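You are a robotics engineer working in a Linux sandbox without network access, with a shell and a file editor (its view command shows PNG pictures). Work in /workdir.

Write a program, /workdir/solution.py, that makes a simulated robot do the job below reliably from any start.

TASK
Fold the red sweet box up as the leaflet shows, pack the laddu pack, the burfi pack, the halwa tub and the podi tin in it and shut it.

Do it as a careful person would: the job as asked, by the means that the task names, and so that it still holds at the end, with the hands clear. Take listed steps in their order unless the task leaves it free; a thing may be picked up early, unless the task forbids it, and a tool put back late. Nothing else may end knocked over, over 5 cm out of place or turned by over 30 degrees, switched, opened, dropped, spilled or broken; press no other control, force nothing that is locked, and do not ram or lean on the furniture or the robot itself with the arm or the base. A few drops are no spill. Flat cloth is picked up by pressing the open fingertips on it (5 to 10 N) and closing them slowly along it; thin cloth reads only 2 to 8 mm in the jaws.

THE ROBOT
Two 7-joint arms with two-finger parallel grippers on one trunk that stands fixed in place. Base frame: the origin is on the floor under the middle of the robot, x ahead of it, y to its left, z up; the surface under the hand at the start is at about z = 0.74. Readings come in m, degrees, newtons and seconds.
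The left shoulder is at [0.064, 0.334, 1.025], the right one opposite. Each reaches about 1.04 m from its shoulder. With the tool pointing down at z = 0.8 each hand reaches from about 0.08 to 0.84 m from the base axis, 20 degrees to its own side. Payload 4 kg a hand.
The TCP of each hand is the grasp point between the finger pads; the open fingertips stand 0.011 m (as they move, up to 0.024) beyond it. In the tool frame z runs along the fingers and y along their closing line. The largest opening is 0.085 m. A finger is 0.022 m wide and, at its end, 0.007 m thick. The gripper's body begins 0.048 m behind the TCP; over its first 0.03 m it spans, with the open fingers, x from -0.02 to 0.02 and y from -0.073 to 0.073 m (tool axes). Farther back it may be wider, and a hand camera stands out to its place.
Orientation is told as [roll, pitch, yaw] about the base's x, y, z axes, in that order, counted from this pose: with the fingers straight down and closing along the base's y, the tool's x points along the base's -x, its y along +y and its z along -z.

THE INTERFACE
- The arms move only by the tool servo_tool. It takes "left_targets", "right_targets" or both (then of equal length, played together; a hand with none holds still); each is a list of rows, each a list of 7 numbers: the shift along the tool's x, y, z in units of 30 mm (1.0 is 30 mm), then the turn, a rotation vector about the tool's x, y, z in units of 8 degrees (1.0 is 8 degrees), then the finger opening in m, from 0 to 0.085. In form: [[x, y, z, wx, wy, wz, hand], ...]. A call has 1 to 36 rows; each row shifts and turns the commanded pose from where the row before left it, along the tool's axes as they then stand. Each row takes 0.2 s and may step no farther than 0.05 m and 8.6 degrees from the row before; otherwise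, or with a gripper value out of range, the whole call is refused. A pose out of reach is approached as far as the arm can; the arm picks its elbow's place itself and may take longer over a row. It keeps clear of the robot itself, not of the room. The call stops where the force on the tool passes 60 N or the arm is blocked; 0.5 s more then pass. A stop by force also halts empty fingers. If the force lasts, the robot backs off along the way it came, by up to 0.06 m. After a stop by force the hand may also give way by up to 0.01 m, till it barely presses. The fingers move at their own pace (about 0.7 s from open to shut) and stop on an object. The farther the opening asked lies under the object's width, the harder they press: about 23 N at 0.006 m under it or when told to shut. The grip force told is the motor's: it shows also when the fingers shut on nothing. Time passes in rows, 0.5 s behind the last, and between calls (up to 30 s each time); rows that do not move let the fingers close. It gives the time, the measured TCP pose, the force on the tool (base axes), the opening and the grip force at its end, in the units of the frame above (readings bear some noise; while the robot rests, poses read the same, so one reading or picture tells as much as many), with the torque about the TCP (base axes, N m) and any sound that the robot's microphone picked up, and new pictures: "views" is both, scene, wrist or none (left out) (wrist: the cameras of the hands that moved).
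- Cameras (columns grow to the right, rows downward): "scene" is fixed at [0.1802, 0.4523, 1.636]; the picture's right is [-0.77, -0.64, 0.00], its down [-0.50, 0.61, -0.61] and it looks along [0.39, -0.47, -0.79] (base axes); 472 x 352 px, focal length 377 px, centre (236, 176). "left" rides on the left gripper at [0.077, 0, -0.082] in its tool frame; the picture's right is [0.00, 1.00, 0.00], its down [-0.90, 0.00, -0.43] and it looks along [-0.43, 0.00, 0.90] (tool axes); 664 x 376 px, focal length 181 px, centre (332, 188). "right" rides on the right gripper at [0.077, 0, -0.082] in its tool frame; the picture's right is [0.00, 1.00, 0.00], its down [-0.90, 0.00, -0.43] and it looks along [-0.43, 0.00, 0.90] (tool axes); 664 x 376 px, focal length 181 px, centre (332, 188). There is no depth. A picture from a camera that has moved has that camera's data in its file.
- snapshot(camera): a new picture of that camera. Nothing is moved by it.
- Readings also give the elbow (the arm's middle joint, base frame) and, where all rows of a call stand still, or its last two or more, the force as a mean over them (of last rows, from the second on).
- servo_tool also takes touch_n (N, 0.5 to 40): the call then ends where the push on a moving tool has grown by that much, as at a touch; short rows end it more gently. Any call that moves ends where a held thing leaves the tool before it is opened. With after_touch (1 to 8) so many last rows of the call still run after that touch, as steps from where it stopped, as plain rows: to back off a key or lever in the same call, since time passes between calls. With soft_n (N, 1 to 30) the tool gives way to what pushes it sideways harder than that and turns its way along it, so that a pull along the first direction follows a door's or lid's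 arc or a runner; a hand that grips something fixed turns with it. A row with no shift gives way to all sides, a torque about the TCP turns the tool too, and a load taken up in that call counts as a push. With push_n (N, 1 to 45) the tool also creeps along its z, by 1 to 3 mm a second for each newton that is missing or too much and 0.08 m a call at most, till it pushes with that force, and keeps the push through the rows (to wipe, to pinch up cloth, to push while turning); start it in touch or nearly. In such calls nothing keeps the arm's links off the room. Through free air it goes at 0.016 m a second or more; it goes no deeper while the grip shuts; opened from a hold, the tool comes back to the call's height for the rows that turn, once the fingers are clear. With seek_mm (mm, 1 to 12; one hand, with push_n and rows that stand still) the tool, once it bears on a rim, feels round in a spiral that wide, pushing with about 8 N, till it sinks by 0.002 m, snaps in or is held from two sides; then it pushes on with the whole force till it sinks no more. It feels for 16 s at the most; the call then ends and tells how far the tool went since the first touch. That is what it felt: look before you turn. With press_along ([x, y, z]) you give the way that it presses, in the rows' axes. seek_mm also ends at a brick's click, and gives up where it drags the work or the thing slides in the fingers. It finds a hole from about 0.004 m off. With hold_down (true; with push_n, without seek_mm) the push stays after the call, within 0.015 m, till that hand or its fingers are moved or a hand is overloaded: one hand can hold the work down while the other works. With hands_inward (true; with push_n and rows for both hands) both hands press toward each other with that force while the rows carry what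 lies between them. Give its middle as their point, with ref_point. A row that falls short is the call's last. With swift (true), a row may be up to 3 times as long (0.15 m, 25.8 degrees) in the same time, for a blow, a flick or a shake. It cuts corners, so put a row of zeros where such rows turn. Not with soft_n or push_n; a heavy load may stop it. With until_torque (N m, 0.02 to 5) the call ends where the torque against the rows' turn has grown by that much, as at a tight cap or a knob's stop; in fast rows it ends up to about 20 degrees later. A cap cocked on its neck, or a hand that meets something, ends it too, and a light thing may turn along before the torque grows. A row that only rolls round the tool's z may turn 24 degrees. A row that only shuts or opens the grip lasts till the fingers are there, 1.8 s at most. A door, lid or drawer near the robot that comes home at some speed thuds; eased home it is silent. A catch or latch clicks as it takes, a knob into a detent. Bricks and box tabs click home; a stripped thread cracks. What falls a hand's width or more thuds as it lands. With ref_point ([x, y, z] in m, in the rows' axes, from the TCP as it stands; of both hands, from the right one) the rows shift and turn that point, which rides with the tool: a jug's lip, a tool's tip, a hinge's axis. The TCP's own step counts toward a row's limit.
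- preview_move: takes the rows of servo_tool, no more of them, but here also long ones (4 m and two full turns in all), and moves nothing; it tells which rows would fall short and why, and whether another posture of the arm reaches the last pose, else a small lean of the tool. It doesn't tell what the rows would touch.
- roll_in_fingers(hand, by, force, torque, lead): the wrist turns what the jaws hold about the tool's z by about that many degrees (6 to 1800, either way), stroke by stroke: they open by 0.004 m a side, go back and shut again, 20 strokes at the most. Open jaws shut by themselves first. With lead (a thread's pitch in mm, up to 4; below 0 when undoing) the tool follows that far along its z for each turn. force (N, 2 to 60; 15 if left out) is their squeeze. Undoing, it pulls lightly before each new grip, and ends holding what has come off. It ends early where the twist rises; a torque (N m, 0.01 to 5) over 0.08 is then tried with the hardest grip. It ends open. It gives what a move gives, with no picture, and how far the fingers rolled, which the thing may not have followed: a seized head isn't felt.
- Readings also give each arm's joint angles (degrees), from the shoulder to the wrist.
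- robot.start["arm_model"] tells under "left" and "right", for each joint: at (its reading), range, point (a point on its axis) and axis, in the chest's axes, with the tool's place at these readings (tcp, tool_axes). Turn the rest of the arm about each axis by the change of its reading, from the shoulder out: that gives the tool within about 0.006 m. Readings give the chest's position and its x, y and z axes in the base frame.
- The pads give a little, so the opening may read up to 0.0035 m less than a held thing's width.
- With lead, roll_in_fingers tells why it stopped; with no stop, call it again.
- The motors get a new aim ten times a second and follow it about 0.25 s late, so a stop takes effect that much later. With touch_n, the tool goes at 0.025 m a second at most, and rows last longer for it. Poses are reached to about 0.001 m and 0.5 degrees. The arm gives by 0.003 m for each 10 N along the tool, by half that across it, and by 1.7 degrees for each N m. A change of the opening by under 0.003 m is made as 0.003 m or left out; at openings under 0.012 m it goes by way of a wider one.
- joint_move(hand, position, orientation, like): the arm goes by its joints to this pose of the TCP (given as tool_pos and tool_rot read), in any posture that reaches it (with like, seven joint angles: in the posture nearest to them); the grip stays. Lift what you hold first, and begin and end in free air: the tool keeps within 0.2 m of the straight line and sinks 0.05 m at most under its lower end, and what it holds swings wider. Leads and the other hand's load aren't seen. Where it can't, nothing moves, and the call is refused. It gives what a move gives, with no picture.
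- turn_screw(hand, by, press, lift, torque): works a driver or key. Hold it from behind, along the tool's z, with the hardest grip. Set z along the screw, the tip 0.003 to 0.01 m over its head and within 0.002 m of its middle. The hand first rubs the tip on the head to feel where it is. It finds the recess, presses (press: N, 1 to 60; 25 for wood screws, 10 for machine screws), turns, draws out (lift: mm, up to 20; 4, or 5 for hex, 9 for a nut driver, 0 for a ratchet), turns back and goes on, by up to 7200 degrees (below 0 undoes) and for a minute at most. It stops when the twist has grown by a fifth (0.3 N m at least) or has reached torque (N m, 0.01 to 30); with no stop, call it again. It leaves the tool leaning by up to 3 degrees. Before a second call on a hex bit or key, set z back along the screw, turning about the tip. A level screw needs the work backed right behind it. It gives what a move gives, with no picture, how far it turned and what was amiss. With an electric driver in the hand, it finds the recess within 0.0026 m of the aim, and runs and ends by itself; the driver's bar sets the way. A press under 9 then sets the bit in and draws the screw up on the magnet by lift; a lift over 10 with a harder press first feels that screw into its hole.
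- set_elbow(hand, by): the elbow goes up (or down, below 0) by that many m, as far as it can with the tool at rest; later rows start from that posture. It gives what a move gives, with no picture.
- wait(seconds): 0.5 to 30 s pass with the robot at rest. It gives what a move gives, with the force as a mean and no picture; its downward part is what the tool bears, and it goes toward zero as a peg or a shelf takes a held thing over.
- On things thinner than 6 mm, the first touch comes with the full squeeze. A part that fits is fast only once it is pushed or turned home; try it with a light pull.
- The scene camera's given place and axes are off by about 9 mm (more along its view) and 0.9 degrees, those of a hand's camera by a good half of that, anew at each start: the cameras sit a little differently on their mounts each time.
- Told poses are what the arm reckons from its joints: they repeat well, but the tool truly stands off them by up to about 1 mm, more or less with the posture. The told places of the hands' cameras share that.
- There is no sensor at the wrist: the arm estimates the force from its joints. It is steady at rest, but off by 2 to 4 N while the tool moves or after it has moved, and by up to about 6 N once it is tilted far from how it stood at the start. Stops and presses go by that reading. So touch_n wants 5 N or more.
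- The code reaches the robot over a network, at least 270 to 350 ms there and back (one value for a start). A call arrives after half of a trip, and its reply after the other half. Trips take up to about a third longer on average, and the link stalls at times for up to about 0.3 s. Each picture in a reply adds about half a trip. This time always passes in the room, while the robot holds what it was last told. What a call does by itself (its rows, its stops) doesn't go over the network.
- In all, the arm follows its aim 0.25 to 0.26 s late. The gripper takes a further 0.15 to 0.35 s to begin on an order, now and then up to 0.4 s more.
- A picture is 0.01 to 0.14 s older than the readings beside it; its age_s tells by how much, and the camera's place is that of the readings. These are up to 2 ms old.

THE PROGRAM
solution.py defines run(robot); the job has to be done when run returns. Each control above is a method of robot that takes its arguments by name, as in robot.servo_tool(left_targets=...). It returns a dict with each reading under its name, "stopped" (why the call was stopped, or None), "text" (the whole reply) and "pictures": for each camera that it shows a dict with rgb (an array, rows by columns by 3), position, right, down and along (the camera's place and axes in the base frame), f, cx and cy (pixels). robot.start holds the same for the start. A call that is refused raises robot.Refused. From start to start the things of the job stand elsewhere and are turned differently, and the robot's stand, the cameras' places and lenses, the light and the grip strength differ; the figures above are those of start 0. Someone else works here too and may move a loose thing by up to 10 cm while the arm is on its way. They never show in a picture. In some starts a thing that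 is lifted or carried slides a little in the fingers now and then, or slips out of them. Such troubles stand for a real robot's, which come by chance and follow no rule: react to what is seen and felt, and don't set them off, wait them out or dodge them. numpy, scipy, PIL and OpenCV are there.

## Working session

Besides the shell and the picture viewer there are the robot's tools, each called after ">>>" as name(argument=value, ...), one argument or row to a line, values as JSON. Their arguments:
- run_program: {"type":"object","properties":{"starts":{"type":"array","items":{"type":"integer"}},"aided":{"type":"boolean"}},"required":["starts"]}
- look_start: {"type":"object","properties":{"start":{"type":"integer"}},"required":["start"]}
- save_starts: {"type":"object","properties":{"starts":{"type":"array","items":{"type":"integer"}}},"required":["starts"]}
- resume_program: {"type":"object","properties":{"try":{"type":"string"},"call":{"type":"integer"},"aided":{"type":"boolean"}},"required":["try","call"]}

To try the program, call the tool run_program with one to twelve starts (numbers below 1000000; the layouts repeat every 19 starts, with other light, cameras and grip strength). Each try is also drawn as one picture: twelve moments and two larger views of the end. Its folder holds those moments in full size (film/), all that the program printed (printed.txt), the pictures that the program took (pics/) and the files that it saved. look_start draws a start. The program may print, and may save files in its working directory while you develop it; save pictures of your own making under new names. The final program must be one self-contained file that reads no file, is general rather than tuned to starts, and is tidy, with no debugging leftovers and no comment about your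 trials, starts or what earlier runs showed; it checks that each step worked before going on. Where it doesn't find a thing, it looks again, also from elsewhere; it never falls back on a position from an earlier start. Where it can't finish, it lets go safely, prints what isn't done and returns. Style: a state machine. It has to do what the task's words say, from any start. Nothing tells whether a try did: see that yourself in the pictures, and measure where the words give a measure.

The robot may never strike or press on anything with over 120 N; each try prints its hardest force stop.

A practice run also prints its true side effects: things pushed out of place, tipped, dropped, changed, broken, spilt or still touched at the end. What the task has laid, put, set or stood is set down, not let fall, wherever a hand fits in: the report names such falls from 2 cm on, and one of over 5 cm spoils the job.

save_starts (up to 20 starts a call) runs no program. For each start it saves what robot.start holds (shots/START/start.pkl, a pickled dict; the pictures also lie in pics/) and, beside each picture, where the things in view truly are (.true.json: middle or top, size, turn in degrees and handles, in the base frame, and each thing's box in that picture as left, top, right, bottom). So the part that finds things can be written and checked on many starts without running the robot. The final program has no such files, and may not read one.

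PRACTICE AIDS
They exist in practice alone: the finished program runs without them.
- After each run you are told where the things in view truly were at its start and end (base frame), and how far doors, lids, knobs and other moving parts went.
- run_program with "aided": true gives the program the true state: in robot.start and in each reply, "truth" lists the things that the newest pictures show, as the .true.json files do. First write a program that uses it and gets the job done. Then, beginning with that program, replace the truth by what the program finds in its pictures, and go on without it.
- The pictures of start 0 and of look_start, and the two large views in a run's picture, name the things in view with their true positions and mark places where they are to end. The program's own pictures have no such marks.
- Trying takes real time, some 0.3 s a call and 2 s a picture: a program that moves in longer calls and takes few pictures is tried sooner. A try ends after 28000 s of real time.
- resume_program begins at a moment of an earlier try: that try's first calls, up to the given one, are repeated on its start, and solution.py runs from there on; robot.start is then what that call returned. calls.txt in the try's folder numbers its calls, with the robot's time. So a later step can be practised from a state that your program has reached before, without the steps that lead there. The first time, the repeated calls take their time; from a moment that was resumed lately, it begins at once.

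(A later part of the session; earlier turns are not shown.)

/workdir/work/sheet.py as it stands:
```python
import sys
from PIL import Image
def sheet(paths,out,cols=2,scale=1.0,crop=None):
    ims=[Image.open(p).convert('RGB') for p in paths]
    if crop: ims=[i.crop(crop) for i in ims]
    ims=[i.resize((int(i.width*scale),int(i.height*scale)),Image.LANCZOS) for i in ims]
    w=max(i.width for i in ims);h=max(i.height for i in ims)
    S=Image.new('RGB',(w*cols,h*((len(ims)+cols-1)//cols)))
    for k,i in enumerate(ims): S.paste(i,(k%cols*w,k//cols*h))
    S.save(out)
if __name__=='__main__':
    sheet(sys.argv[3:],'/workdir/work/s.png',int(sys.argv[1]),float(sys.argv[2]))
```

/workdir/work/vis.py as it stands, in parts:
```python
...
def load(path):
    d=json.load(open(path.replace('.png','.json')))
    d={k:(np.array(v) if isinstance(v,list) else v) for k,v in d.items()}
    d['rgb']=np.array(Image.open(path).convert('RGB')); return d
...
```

```bash
cd /workdir
cat runs/048_start2/printed.txt | head -60 | cut -c1-170; ls runs/048_start2 runs/048_start2/film
```

```text
#12 carried box [ 1. -1.  1.] yaw 0 tilt 0 LLW=-1 lid=-13 TF=-6
#18  box [0. 0. 1.] yaw 0 tilt 0 LLW=-1 lid=-13 TF=-6
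#21 hold l tip [ 2.8 -4.6  3.8] aim [ 2.8 -4.6  3.8] F [-6.2  3.2 31.1] g 0.0
#23 wing 30 r tip [  59.2 -122.8  108.1] aim [  58.  -121.7  108.8] F [ 4.2  1.3 -4.1] g 0.0
#25  box [0. 0. 1.] yaw 0 tilt 0 RLW=18
#26 wing 90 r tip [ 32.1 -97.  113.1] aim [ 31.9 -96.  113.1] F [ 1.6 -4.  -1.5] g 0.0
#28  box [0. 0. 1.] yaw 0 tilt 0 RLW=87
#29 wing 120 r tip [ 37.6 -78.7 116. ] aim [ 37.5 -78.  115.8] F [ 0.9 -2.5  1. ] g 0.0
#31  box [0. 0. 1.] yaw 0 tilt 0 RLW=122
#32 wing 156 r tip [ 59.5 -57.4 113. ] aim [ 59.4 -57.2 112.7] F [ 0.  -2.5 -1.5] g 0.0
#34  box [0. 0. 1.] yaw 0 tilt 0 lid=-23 RLW=151
#39 free box [0. 0. 1.] yaw 0 tilt 0 
#47  box [-1.  1.  1.] yaw 0 tilt 0 LLW=-1 lid=-14 RLW=89 TF=-6
#51 hold r tip [2.5 5.1 3. ] aim [2.5 5.1 3. ] F [-6.7 -5.4 29.7] g 0.0
#54 wing 30 l tip [ 59.1 122.1 108.6] aim [ 58.  121.7 108.8] F [ 5.9  0.9 -0.9] g 0.0
#56  box [0. 2. 1.] yaw 0 tilt 0 LLW=14 lid=1
#57 wing 90 l tip [ 32.2  97.9 112.1] aim [ 31.9  96.  113.1] F [3.1 4.  0.7] g 0.0
#59  box [0. 2. 1.] yaw 0 tilt 0 LLW=89
#60 wing 120 l tip [ 37.3  78.9 116. ] aim [ 37.5  78.  115.8] F [0.5 3.1 0.3] g 0.0
#62  box [0. 2. 1.] yaw 0 tilt 0 LLW=125 lid=-9
#63 wing 156 l tip [ 59.4  57.4 113. ] aim [ 59.4  57.2 112.7] F [-1.   2.9  0.3] g 0.0
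#65  box [0. 2. 1.] yaw 0 tilt 0 LLW=151 lid=-24
#70 free box [0. 2. 1.] yaw 0 tilt 0 lid=-14
#74 wings box [0. 0. 1.] yaw 0 tilt 0 LLW=89 lid=-14 TF=-6
#83 hold l tip [-29.5  96.2  57.8] aim [-29.5  96.2  57.8] F [-3.3  1.5 24.8] g 0.0
#85  box [0. 0. 1.] yaw 0 tilt 0 LLW=89 lid=-14 RLW=89 TF=-6
#87 grip r tip [ 96.9 -36.2 187.1] aim [ 96.7 -35.  187.2] F [-0.2 -0.8 -1. ] g 3.2
#89  box [0. 0. 1.] yaw 0 tilt 0 LLW=89 lid=-17 RLW=89 TF=11
#90 turn (-37, 65) r tip [121.  -36.1 166.7] aim [120.2 -35.  165.8] F [ 0.3 -0.1  4.9] g 2.9
#93  box [0. 0. 1.] yaw 0 tilt 0 LLW=89 lid=-35 RLW=89 TF=63
#94 turn (-45, 115) r tip [121.7 -35.4 144.8] aim [121.4 -35.  143.5] F [4.2 1.1 7.7] g 2.9
#97  box [0. 0. 1.] yaw 0 tilt 0 LLW=89 lid=-44 RLW=89 TF=114
#103 free box [0. 0. 1.] yaw 0 tilt 0 LLW=89 lid=-14 RLW=89 TF=67
#107 tuck box [1. 0. 1.] yaw 0 tilt 0 LLW=88 lid=-14 RLW=89 TF=67
#112 hold l tip [-25.4 101.7  55.8] aim [-25.4 101.7  55.8] F [-5.   2.  29.3] g 0.0
#116 knee r tip [ 66.8 -32.9 157.4] aim [ 67.5 -33.  153.2] F [ 1.5 -1.7  4.5] g 42.5
#119  box [0. 0. 1.] yaw 0 tilt 0 LLW=88 lid=-4 RLW=89 TF=126
#120 lid (20, 122, 2) r tip [ 13.3 -32.6 135.1] aim [ 13.1 -33.  134.3] F [2.5 0.6 2.5] g 36.4
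#123  box [0. 0. 1.] yaw 0 tilt 0 LLW=88 lid=19 RLW=89 TF=121
#124 lid (50, 118, -17) r tip [-19.6 -32.5 103.4] aim [-19.9 -33.  103.4] F [3.  0.7 3.2] g 36.7
#127  box [0. 0. 1.] yaw 0 tilt 0 LLW=89 lid=48 RLW=89 TF=119
#128 lid (65, 116, -28) r tip [-29.6 -32.5  82.9] aim [-29.9 -33.   82.6] F [ 4.3 -1.8  2.8] g 36.7
#131  box [0. 0. 1.] yaw 0 tilt 0 LLW=89 lid=63 RLW=89 TF=117
#132 lid (72, 110, -30) r tip [-34.6 -32.8  74.1] aim [-34.9 -33.   73.4] F [ 3.7 -1.9  3.4] g 36.7
#135  box [0. 0. 1.] yaw 0 tilt 0 LLW=89 lid=69 TF=112
#136 z 85 r tip [-45.3 -32.6  77.1] aim [-45.3 -32.6  77.1] F [4.6 0.4 2.5] g 35.3
#139  box [0. 0. 1.] yaw 0 tilt 0 LLW=89 lid=71 TF=102
#140 z 72 r tip [-52.8 -33.   66.2] aim [-52.7 -33.   65.3] F [ 3.6 -0.4  3.5] g 35.3
#143  box [0. 0. 1.] yaw 0 tilt 0 LLW=89 lid=79 TF=98
#144 z 63 r tip [-53.  -33.2  57. ] aim [-52.7 -33.   56.3] F [0.8 0.  4.3] g 34.9
#147  box [0. 0. 1.] yaw 0 tilt 0 LLW=89 lid=85 TF=94
#148 press 6 r tip [-52.6 -33.6  53.7] aim [-52.6 -33.6  53.8] F [ 1.6 -1.   4.3] g 35.3
#150  box [0. 0. 1.] yaw 0 tilt 0 LLW=89 lid=87 TF=93
#151 press 15 r tip [-52.9 -33.6  46. ] aim [-52.9 -33.6  46. ] F [-2.5 -4.8 15.4] g 36.0
#153  box [0. 0. 1.] yaw 0 tilt 0 LLW=89 lid=92 TF=88
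#159 free box [0. 0. 1.] yaw 0 tilt 0 LLW=89 lid=91 TF=88
#163 later box [0. 0. 1.] yaw 0 tilt 0 LLW=89 lid=91 TF=88
runs/048_start2:
calls.txt
film
film.png
pics
printed.txt
solution.py

runs/048_start2/film:
00_551s.png
01_600s.png
02_657s.png
03_716s.png
04_732s.png
05_750s.png
06_772s.png
07_779s.png
08_785s.png
09_794s.png
10_808s.png
11_824s.png
```

View /workdir/runs/048_start2/film.png

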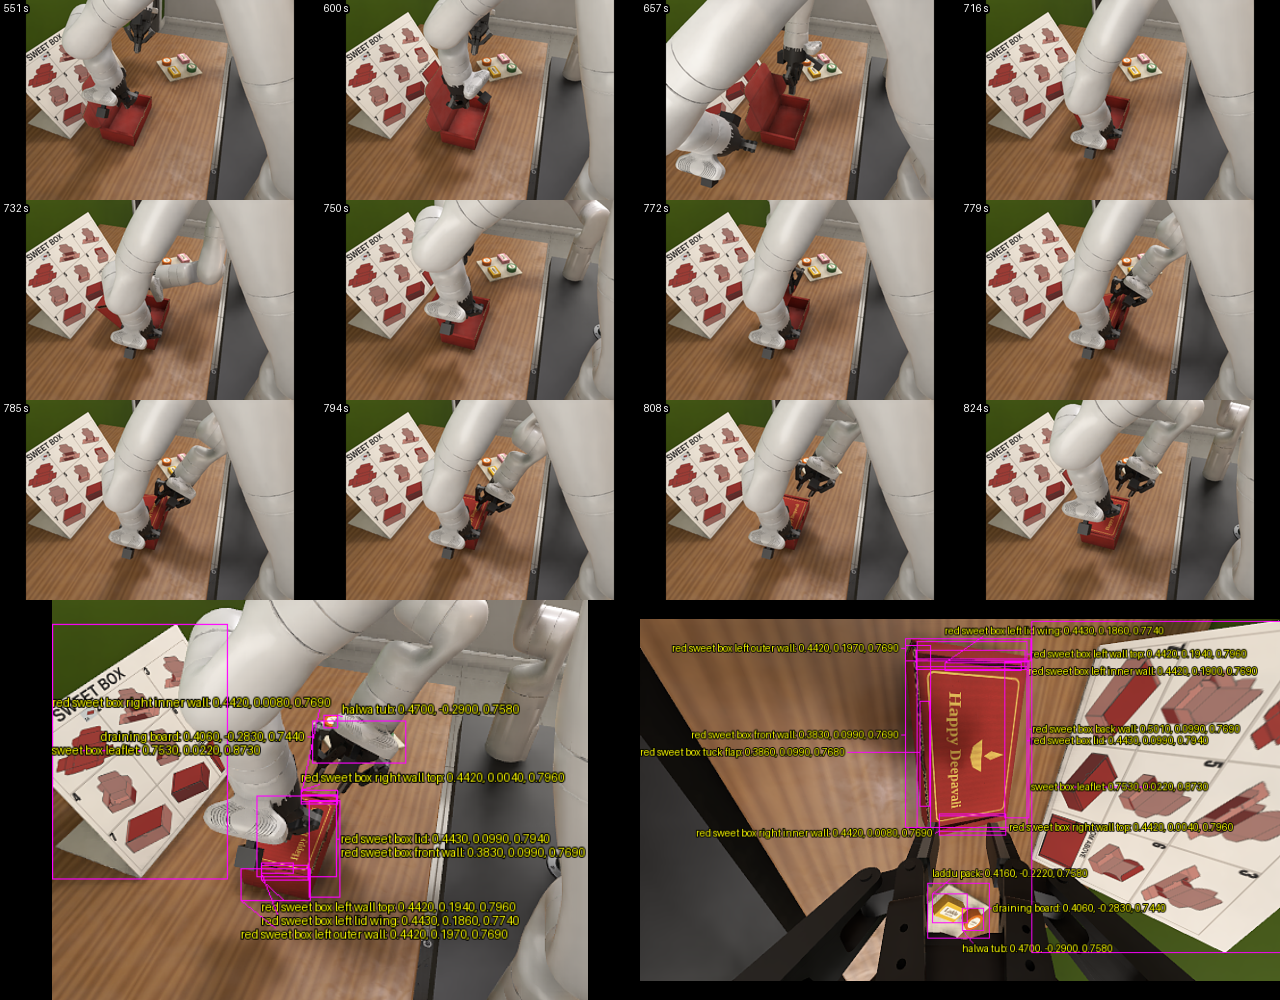

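View /workdir/work/scenes.png

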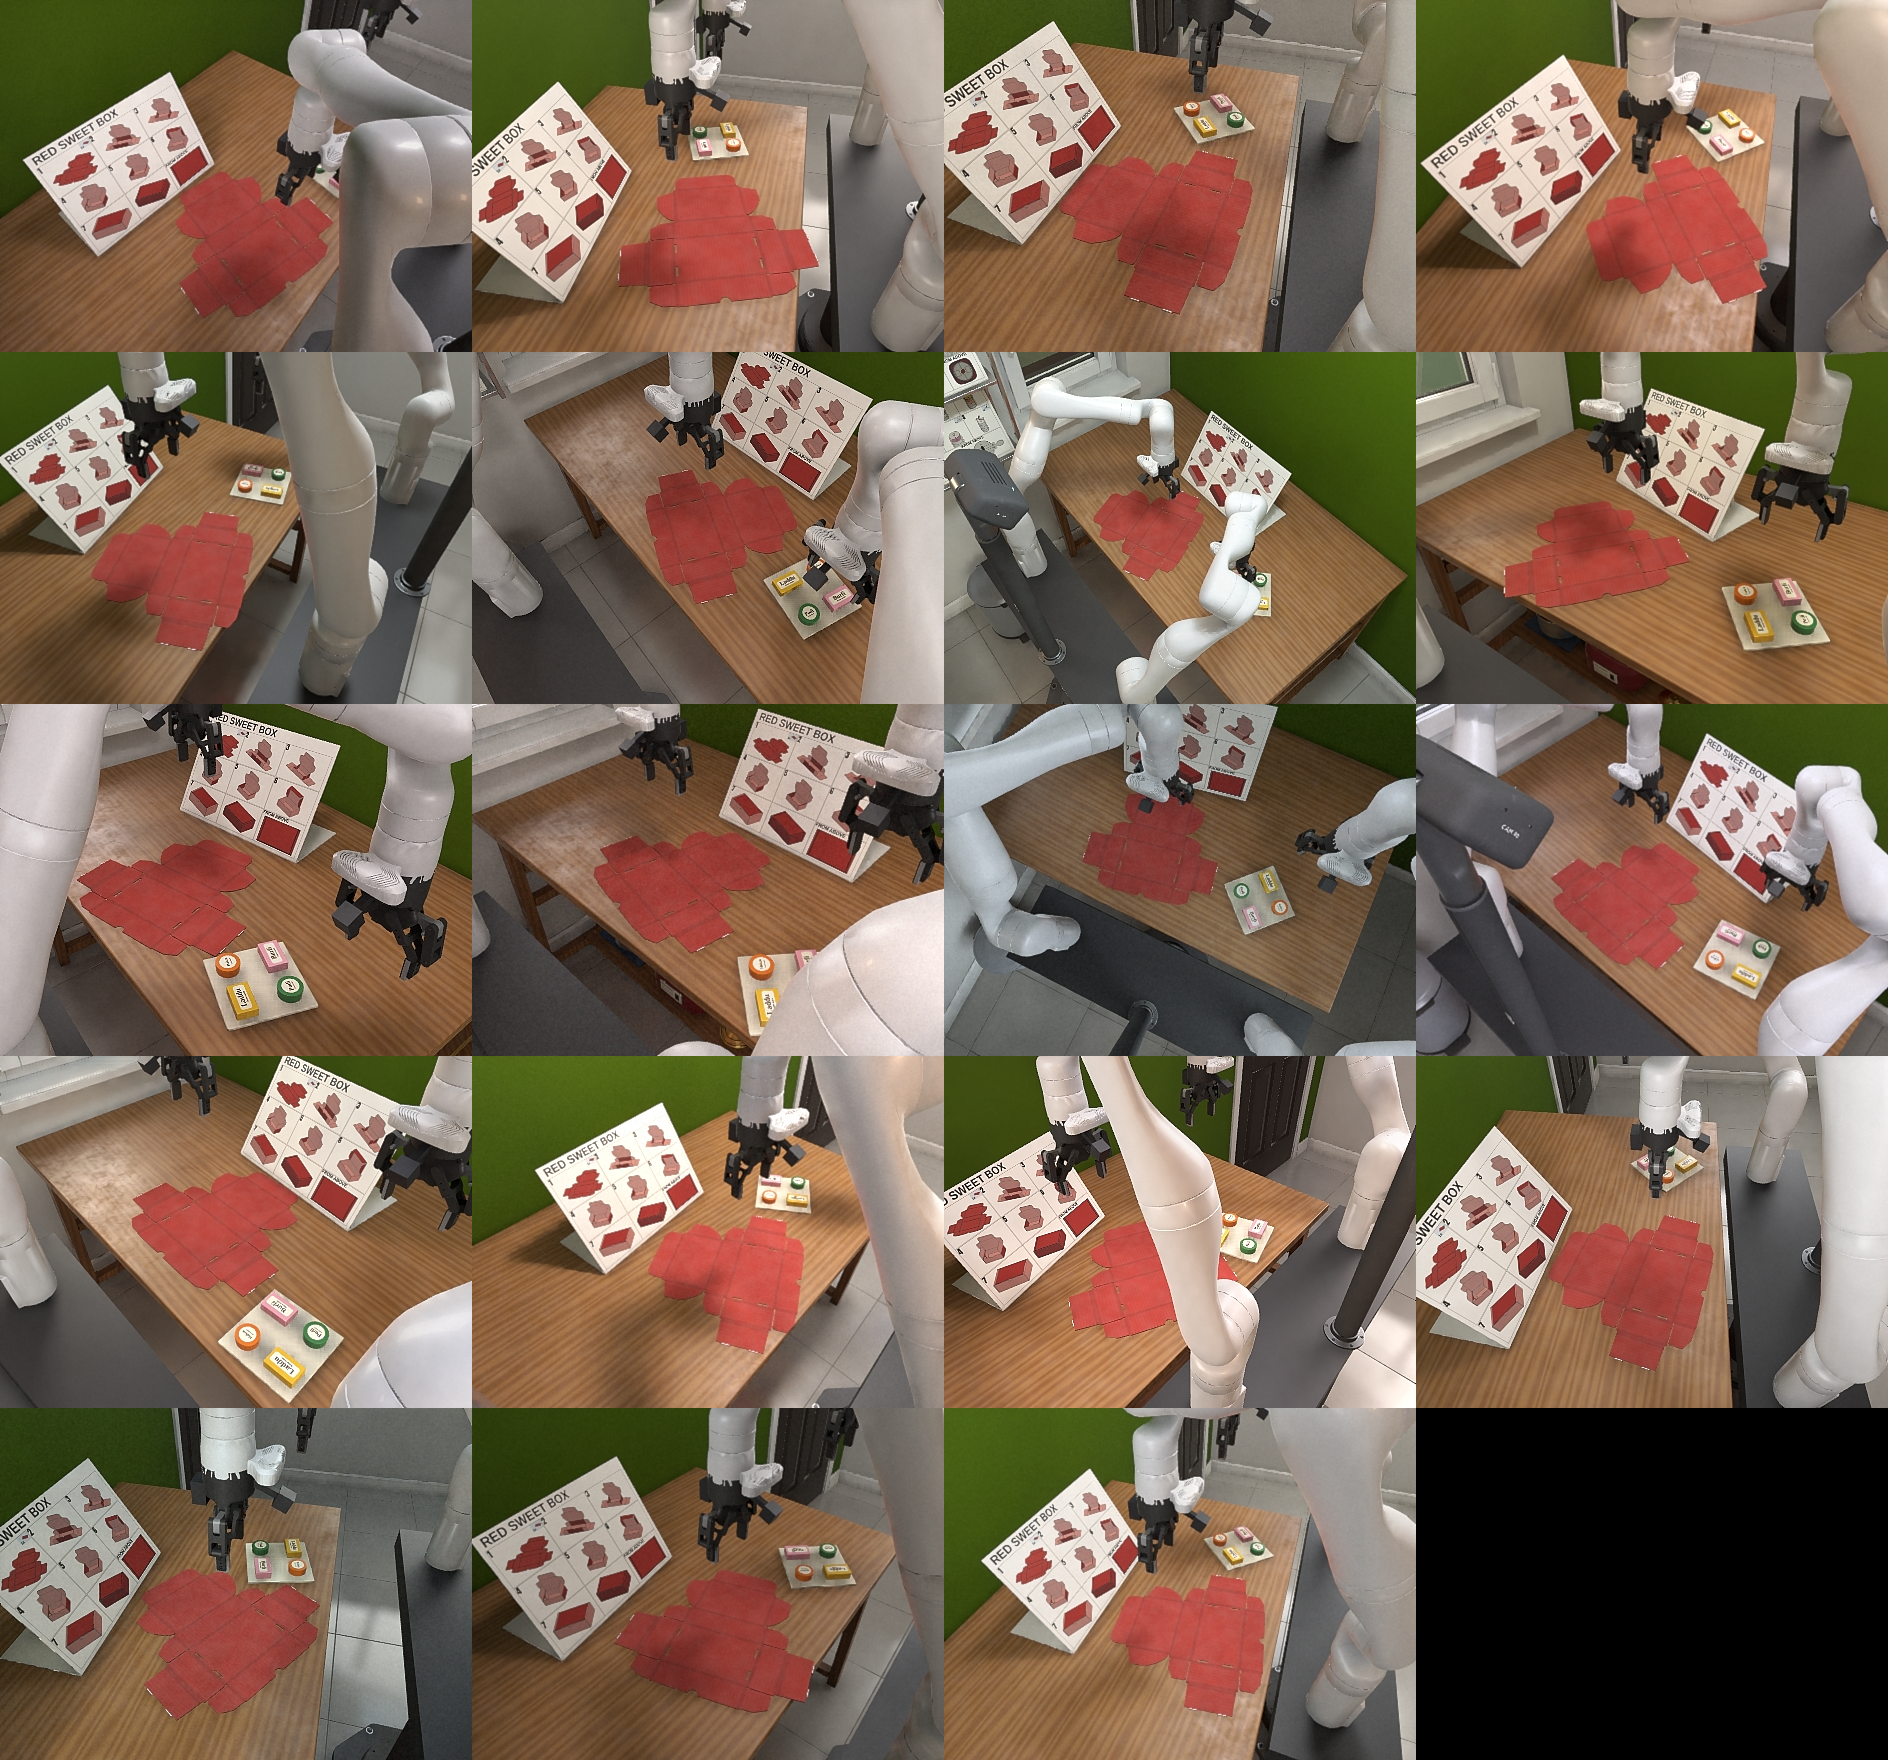

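View /workdir/work/maps.png

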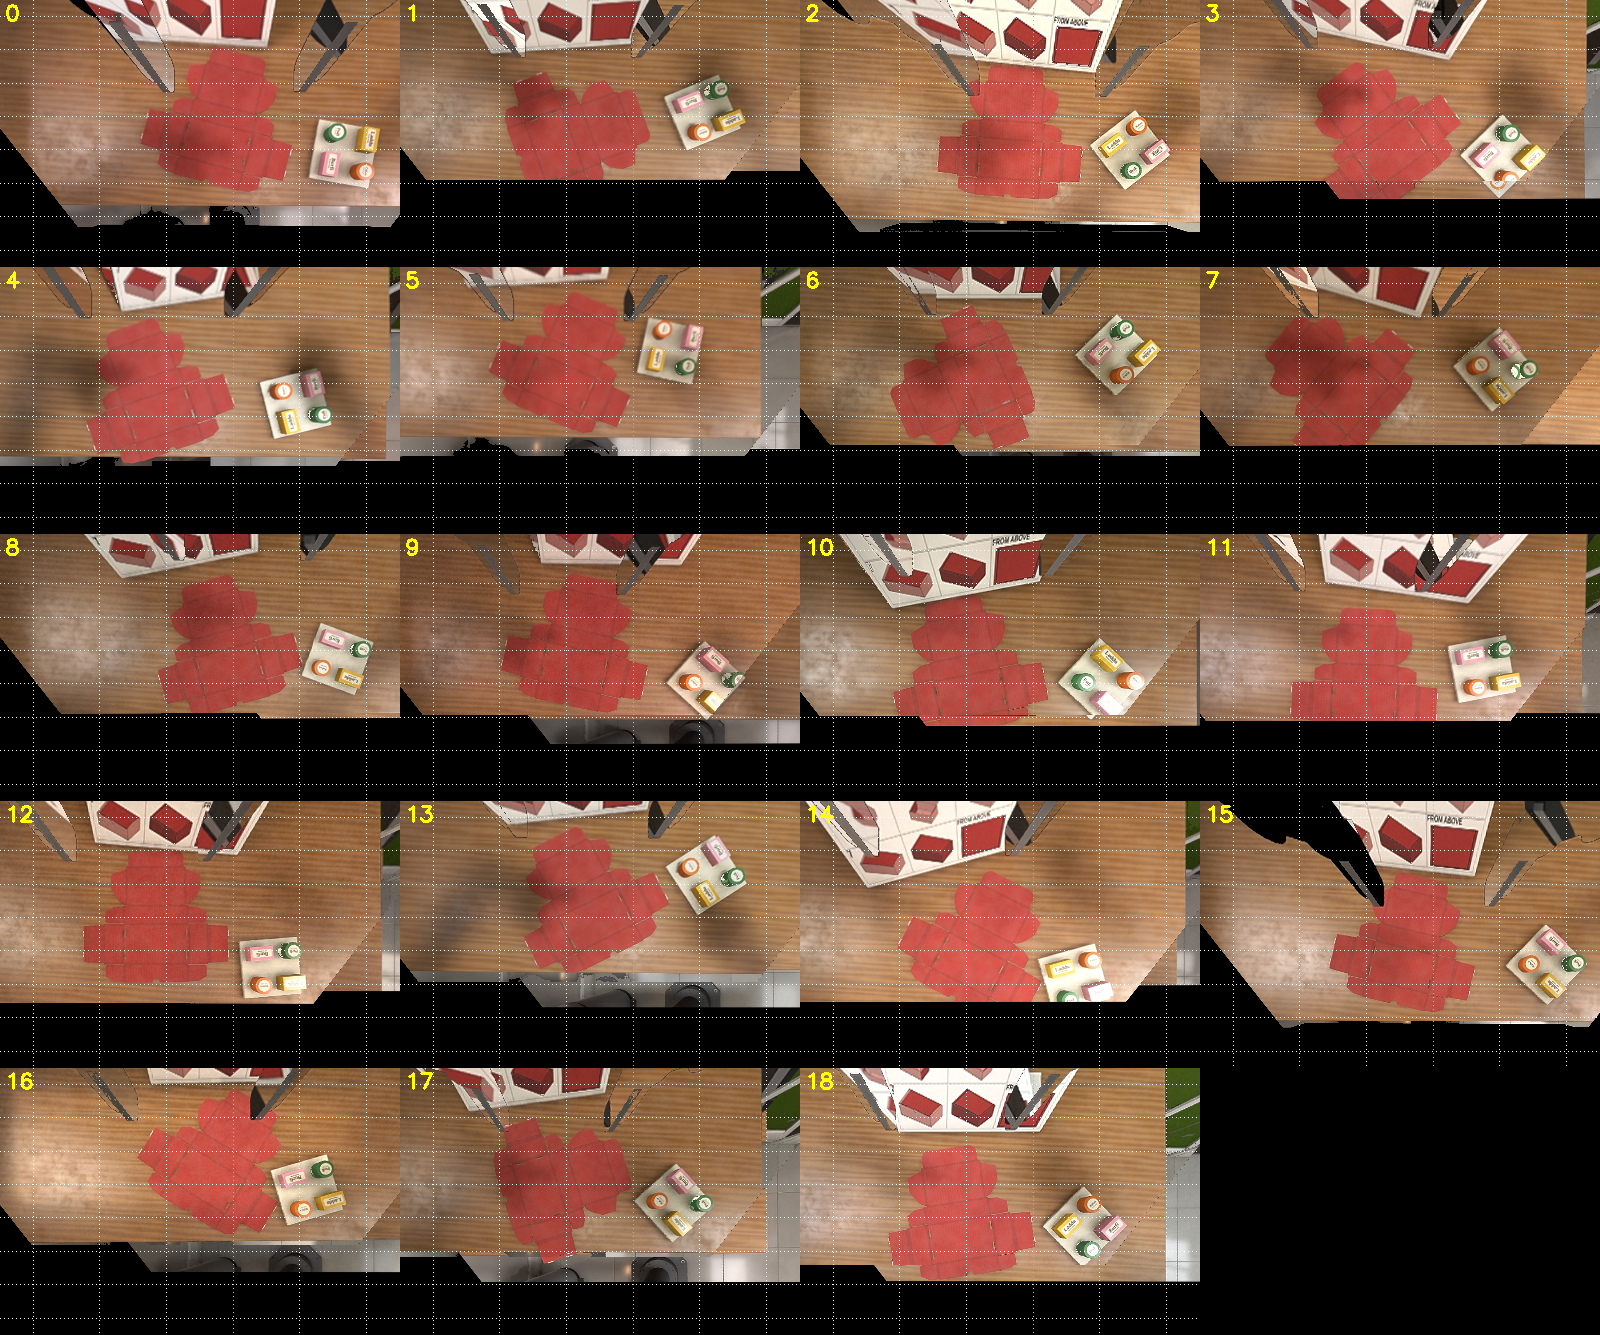

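```bash
cd /workdir; ls runs/048_start2/pics | grep png | tr '\n' ' '; echo; ls runs/021_start2/pics | grep png | tr '\n' ' '; echo; cat runs/048_start2/pics/$(ls runs/048_start2/pics | grep left.json | head -1); python -c "
import pickle; s=pickle.load(open('shots/2/start.pkl','rb')); print(s.keys()); print({k:(v if k!='rgb' else v.shape) for k,v in s['pictures']['left'].items()})"
```

```text
337_right.png 338_scene.png 343_right.png 344_scene.png 350_left.png 351_right.png 353_left.png 354_right.png 356_left.png 357_right.png 359_left.png 360_right.png 365_left.png 366_right.png 373_left.png 374_scene.png 382_right.png 383_left.png 385_right.png 386_left.png 388_right.png 389_left.png 391_right.png 392_left.png 397_right.png 398_left.png 401_scene.png 402_left.png 412_right.png 413_scene.png 416_left.png 417_right.png 419_left.png 420_right.png 421_scene.png 423_left.png 424_right.png 425_scene.png 429_left.png 430_right.png 431_scene.png 434_scene.png 435_right.png 445_left.png 446_right.png 447_scene.png 449_left.png 450_right.png 451_scene.png 453_left.png 454_right.png 455_scene.png 457_left.png 458_right.png 459_scene.png 461_left.png 462_right.png 463_scene.png 465_left.png 466_right.png 467_scene.png 469_left.png 470_right.png 471_scene.png 473_left.png 474_right.png 475_scene.png 477_left.png 478_scene.png 480_left.png 481_scene.png 485_left.png 486_right.png 487_scene.png 489_left.png 490_right.png 491_scene.png 
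096_right.png 110_left.png 127_right.png 130_right.png 136_right.png 144_right.png 149_right.png 154_right.png 160_right.png 176_left.png 180_left.png 184_left.png 188_left.png 197_left.png 198_scene.png 200_left.png 201_scene.png 203_left.png 204_scene.png 206_left.png 207_scene.png 209_left.png 211_left.png 213_left.png 214_scene.png 219_left.png 220_scene.png 223_left.png 224_right.png 225_scene.png 
{"position": [0.3722, 0.1479, 0.8381], "right": [0.3421, 0.9051, -0.2528], "down": [0.849, -0.1823, 0.496], "along": [0.4029, -0.3843, -0.8307], "f": 181.3, "cx": 332.0, "cy": 188.0, "age_s": 0.05}dict_keys(['stopped', 'text', 'clock', 'left_tool_pos', 'left_tool_rot', 'left_ft_force', 'left_ft_torque', 'left_opening', 'left_finger_force', 'left_joint angles', 'left_elbow', 'right_tool_pos', 'right_tool_rot', 'right_ft_force', 'right_ft_torque', 'right_opening', 'right_finger_force', 'right_joint angles', 'right_elbow', 'chest position', 'chest axes', 'pictures', 'arm_model'])
{'position': array([0.2994, 0.0019, 1.126 ]), 'right': array([ 1.4e-03,  1.0e+00, -5.0e-04]), 'down': array([ 0.9021, -0.0011,  0.4317]), 'along': array([ 0.4317, -0.0011, -0.9021]), 'f': 181.3, 'cx': 332.0, 'cy': 188.0, 'age_s': 0.048, 'rgb': (376, 664, 3)}
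```

```bash
cd /workdir/runs; python ../work/sheet.py 3 0.8 021_start2/pics/096_right.png 021_start2/pics/130_right.png 021_start2/pics/149_right.png 021_start2/pics/188_left.png 048_start2/pics/337_right.png 048_start2/pics/366_right.png 048_start2/pics/365_left.png 048_start2/pics/416_left.png 048_start2/pics/435_right.png 048_start2/pics/412_right.png 048_start2/pics/430_right.png 048_start2/pics/490_right.png
```

```text
(no output)
```

View /workdir/work/s.png

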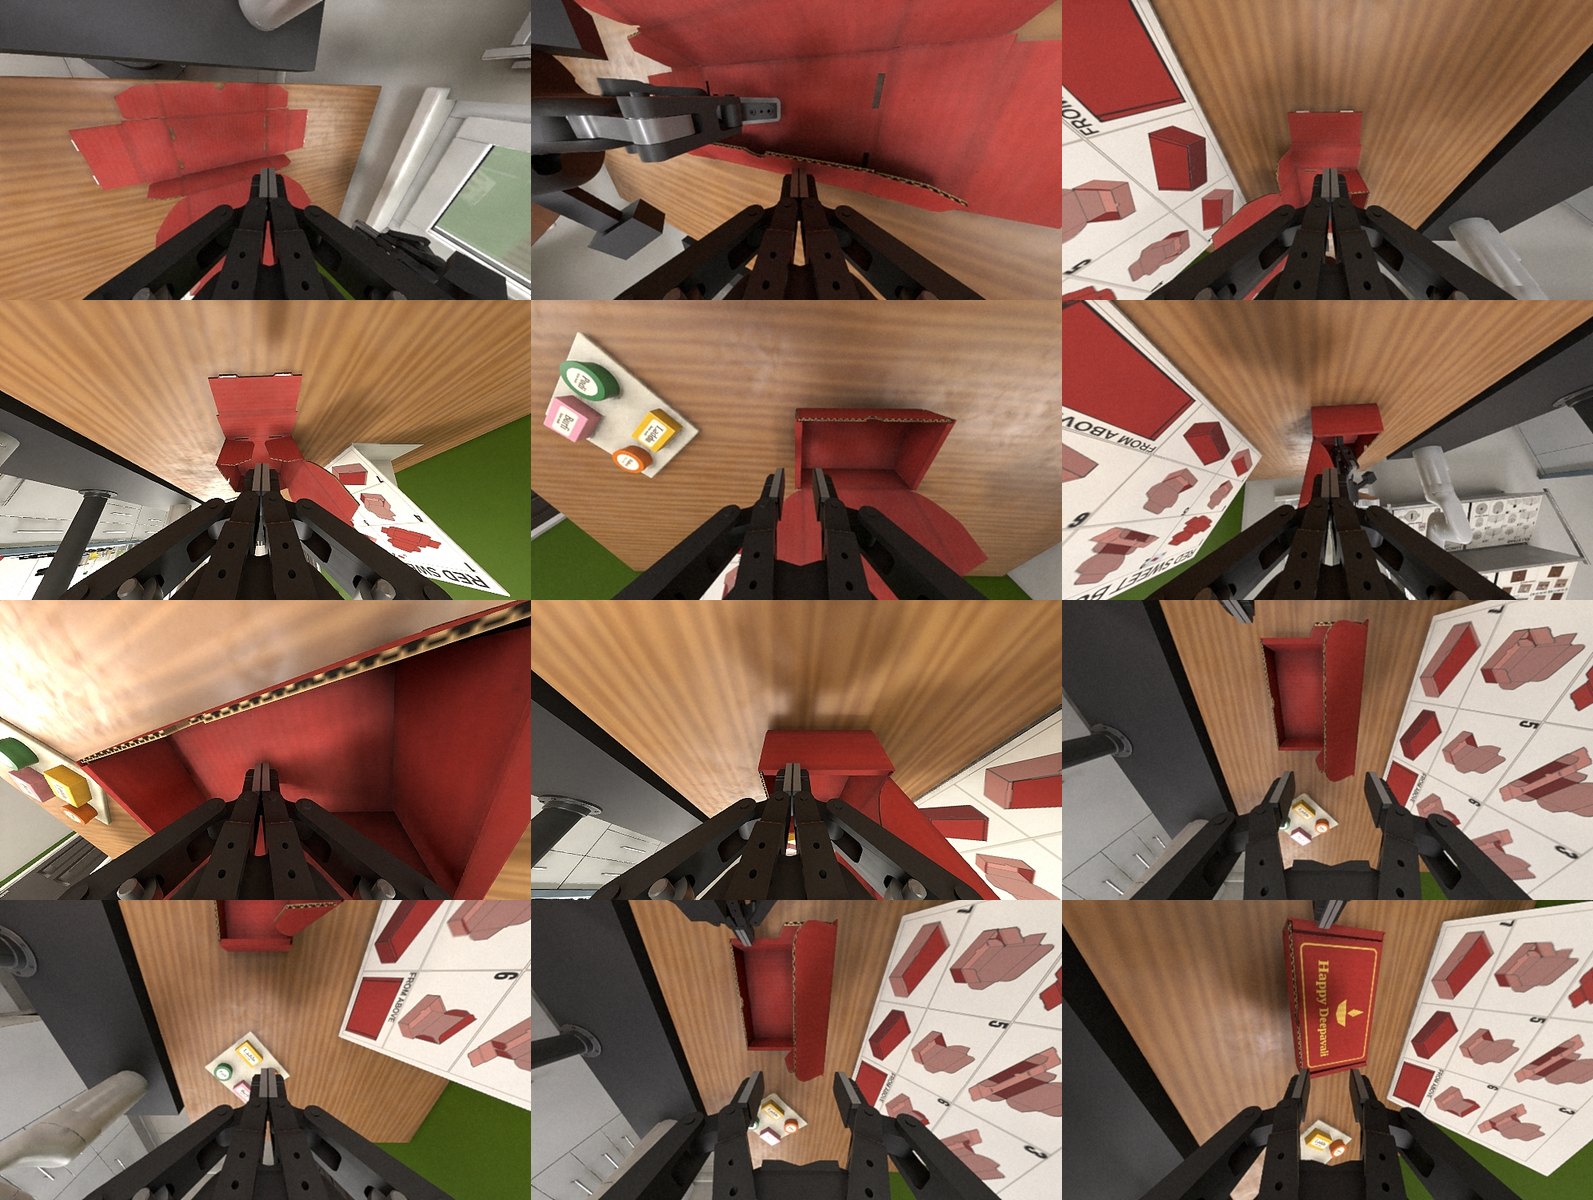

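```bash
cd /workdir/runs; grep -H -E "dragged|slid " */printed.txt | cut -c1-130; grep -l "\.drag(" */solution.py; for r in 012 013; do sed -n '/^def run/,$p' ${r}_*/solution.py | head -30; done 2>/dev/null | cut -c1-220; python - <<'E'
import json,glob
for s in range(19):
    T={}
    for f in glob.glob(f'/workdir/shots/{s}/pics/*.true.json')+glob.glob(f'/workdir/shots/{s}/*.true.json'):
        d=json.load(open(f))
        for t in (d if isinstance(d,list) else d.get('things',[])): T[t['name']]=t
    b=T['red sweet box']; l=T.get('sweet box leaflet',{}); tr=T['draining board']
    print(s,b['centre'],b['yaw']+90,'| leaf',l.get('centre'),l.get('yaw'),l.get('size'),'| tray',tr['centre'][:2],tr['yaw'])
E
```

```text
011_start12/printed.txt:dragged box [13. -4.  2.] yaw -2.0 tilt 0 
012_start1/printed.txt:#13 dragged l tip [-9.4 -3.1 -0.4] aim [-9.4 -3.1 -0.4] F [ 2.4  1.4 10.4] g 88.1
012_start1/printed.txt:#15 dragged box [18. -9.  2.] yaw -69 tilt 0 
012_start1/printed.txt:dragged [[19.5, 35.8, 9.5, 123.6, -15.6, 21.6, 2.7], [8.4, 7.8, -5.3, 102.4, 0.7, 70.2, 75.8]]
013_start1/printed.txt:#14 dragged l tip [-59.  111.9   1.3] aim [-59.  111.9   1.3] F [ 5.4  0.  11.9] g 86.8
013_start1/printed.txt:#17 dragged box [-2.6  3.1  2. ] yaw -8 tilt 0 
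013_start1/printed.txt:#21 dragged l tip [-90.1  88.    1.3] aim [-90.1  88.    1.3] F [ 3.5  1.2 13. ] g 86.4
013_start1/printed.txt:#24 dragged box [-9.  5.  2.] yaw -13 tilt 0 
013_start1/printed.txt:#28 dragged l tip [-52.3 -12.8   1.3] aim [-52.3 -12.8   1.3] F [ 4.6 -0.5  9.6] g 87.2
013_start1/printed.txt:#31 dragged box [16.  0.  2.] yaw -5 tilt 0 
013_start1/printed.txt:#35 dragged l tip [ 21.8 128.4   2.3] aim [ 21.8 128.4   2.3] F [-3.1  0.4  5.9] g 85.5
013_start1/printed.txt:#38 dragged box [-20.   0.   2.] yaw -5 tilt 0 
014_start2/printed.txt:#10 dragged 12 5 box [ 17. -11.   2.] yaw 1 tilt 0 
014_start2/printed.txt:#17 dragged 20 5 box [ 7. -6.  1.] yaw 1 tilt 0 
018_start2/printed.txt:#11 dragged 12 12 box [-90.   0.   2.] yaw -18 tilt 0 BW=73 FW=1 LBE=-1 lid=-11 TF=-6
020_start2/printed.txt:#10 slid l tip [ 0.6 75.   4.8] aim [ 0.  75.   2.8] F [-3.1  2.6  5.7] g 0.0
020_start2/printed.txt:#10 slid r tip [  0.4 -75.5   3.8] aim [  0.  -75.    2.9] F [-1.3  0.4  3. ] g 0.0
020_start2/printed.txt:#12 slid 2.0 12 box [-37.   6.   1.] yaw 0 tilt 0 BW=68 LBE=-1 lid=-11 RBE=-1 RLW=-1 TF=-6
021_start2/printed.txt:#11 slid 3.0 15 box [ 7. -2.  1.] yaw 0 tilt 0 BW=71 LBE=-1 lid=-10 RBE=-1 TF=-6
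011_start12/solution.py
012_start1/solution.py
013_start1/solution.py
014_start2/solution.py
018_start2/solution.py
def run(robot):
    A = Dev(robot)
    A.unwind('right', vec(400, -250, 1000), 270); A.joints('home')
    A.unwind('left', vec(400, 250, 1000), 180); A.joints('home')
    print(A.aim)
    A.reach('right', Way((400, 30, 1000), (270 - 180, 0, -60), 0)); A.joints('look')
    A.snap('right')
    A.reach('left', Way(None, (90, 0, 0), 0)); A.snap('right')
    A.reach('left', Way(None, (0, 0, 0), 0)); A.snap('right'); A.joints('l0')
    A.reach('right', Way((400, -250, 1000), (270, 0, 0), 0))
    A.drag('left', Frame(400, 250, 740, 0)); A.joints('dragged')
def run(robot):
    A = Dev(robot)
    A.unwind('right', vec(400, -250, 1000), 270)
    A.unwind('left', vec(400, 250, 1000), 180)
    A.reach('right', Way((290, 110, 1000), (90, 0, -60), 0))
    A.reach('left', Way((450, 290, 930), (180, 0, 0), 0)); A.snap('right')
    A.reach('left', Way(None, (90, 0, 0), 0)); A.snap('right')
    A.reach('left', Way(None, (90, 0, 0), 85)); A.snap('right')
    A.reach('right', Way((400, -250, 1000), (270, 0, 0), 0))
    F = A.F
    A.drag('left', Frame(*F.origin, F.yaw + 30), at=(0, 126), att=(270, 0, 0))
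    F = A.F
    A.drag('left', Frame(*F.origin, 0), at=(0, 126), att=(270, 0, 0))
    A.drag('left', Frame(350, 250, 740, 0), at=(0, 0), att=(180, 0, 0))
    A.drag('left', Frame(400, 250, 740, 0), at=(0, 126), att=(270, 0, 0), n=8)Traceback (most recent call last):
  File "<stdin>", line 7, in <module>
KeyError: 'draining board'
```

```bash
cd /workdir; python - <<'E'
from PIL import Image
import numpy as np
a=Image.open('runs/048_start2/pics/435_right.png').convert('RGB').crop((230,10,430,240)).resize((600,690),Image.NEAREST)
b=Image.open('shots/9/pics/000_left.png').convert('RGB').crop((150,0,450,230)).resize((900,690),Image.NEAREST)
S=Image.new('RGB',(1500,690)); S.paste(a,(0,0)); S.paste(b,(600,0)); S.save('work/s.png')
E
ls shots/9 shots/9/pics; python -c "
import json; d=json.load(open('/workdir/shots/9/pics/000_left.true.json')); 
d=d if isinstance(d,list) else d['things']
for t in d:
    if t['name'] in('sweet box leaflet','red sweet box','red sweet box lid','laddu pack','halwa tub','draining board'): print(t)"
```

```text
shots/9:
pics
start.pkl

shots/9/pics:
000_left.json
000_left.png
000_left.true.json
000_right.json
000_right.png
000_right.true.json
000_scene.json
000_scene.png
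000_scene.true.json
{'name': 'red sweet box', 'centre': [0.449, 0.178, 0.741], 'size': [0.196, 0.118, 0.003], 'yaw': -102.0, 'tilt': 0, 'foot_top_z': [0.74, 0.743], 'box': [257, 57, 388, 162]}
{'name': 'laddu pack', 'centre': [0.35, -0.216, 0.758], 'size': [0.064, 0.04, 0.02], 'yaw': 48.0, 'tilt': 0, 'foot_top_z': [0.748, 0.768], 'box': [0, 1, 61, 68]}
{'name': 'halwa tub', 'centre': [0.408, -0.151, 0.758], 'size': [0.048, 0.048, 0.021], 'yaw': 48.0, 'tilt': 0, 'foot_top_z': [0.748, 0.769], 'box': [65, 65, 118, 104]}
{'name': 'red sweet box lid', 'centre': [0.617, 0.142, 0.741], 'moves': 'turns', 'axis': [-0.21, -0.98, 0.0], 'pivot': [0.56, 0.154, 0.741], 'now': -0.0, 'shut_open': [90.0, 0.0], 'box': [259, 170, 352, 233]}
```

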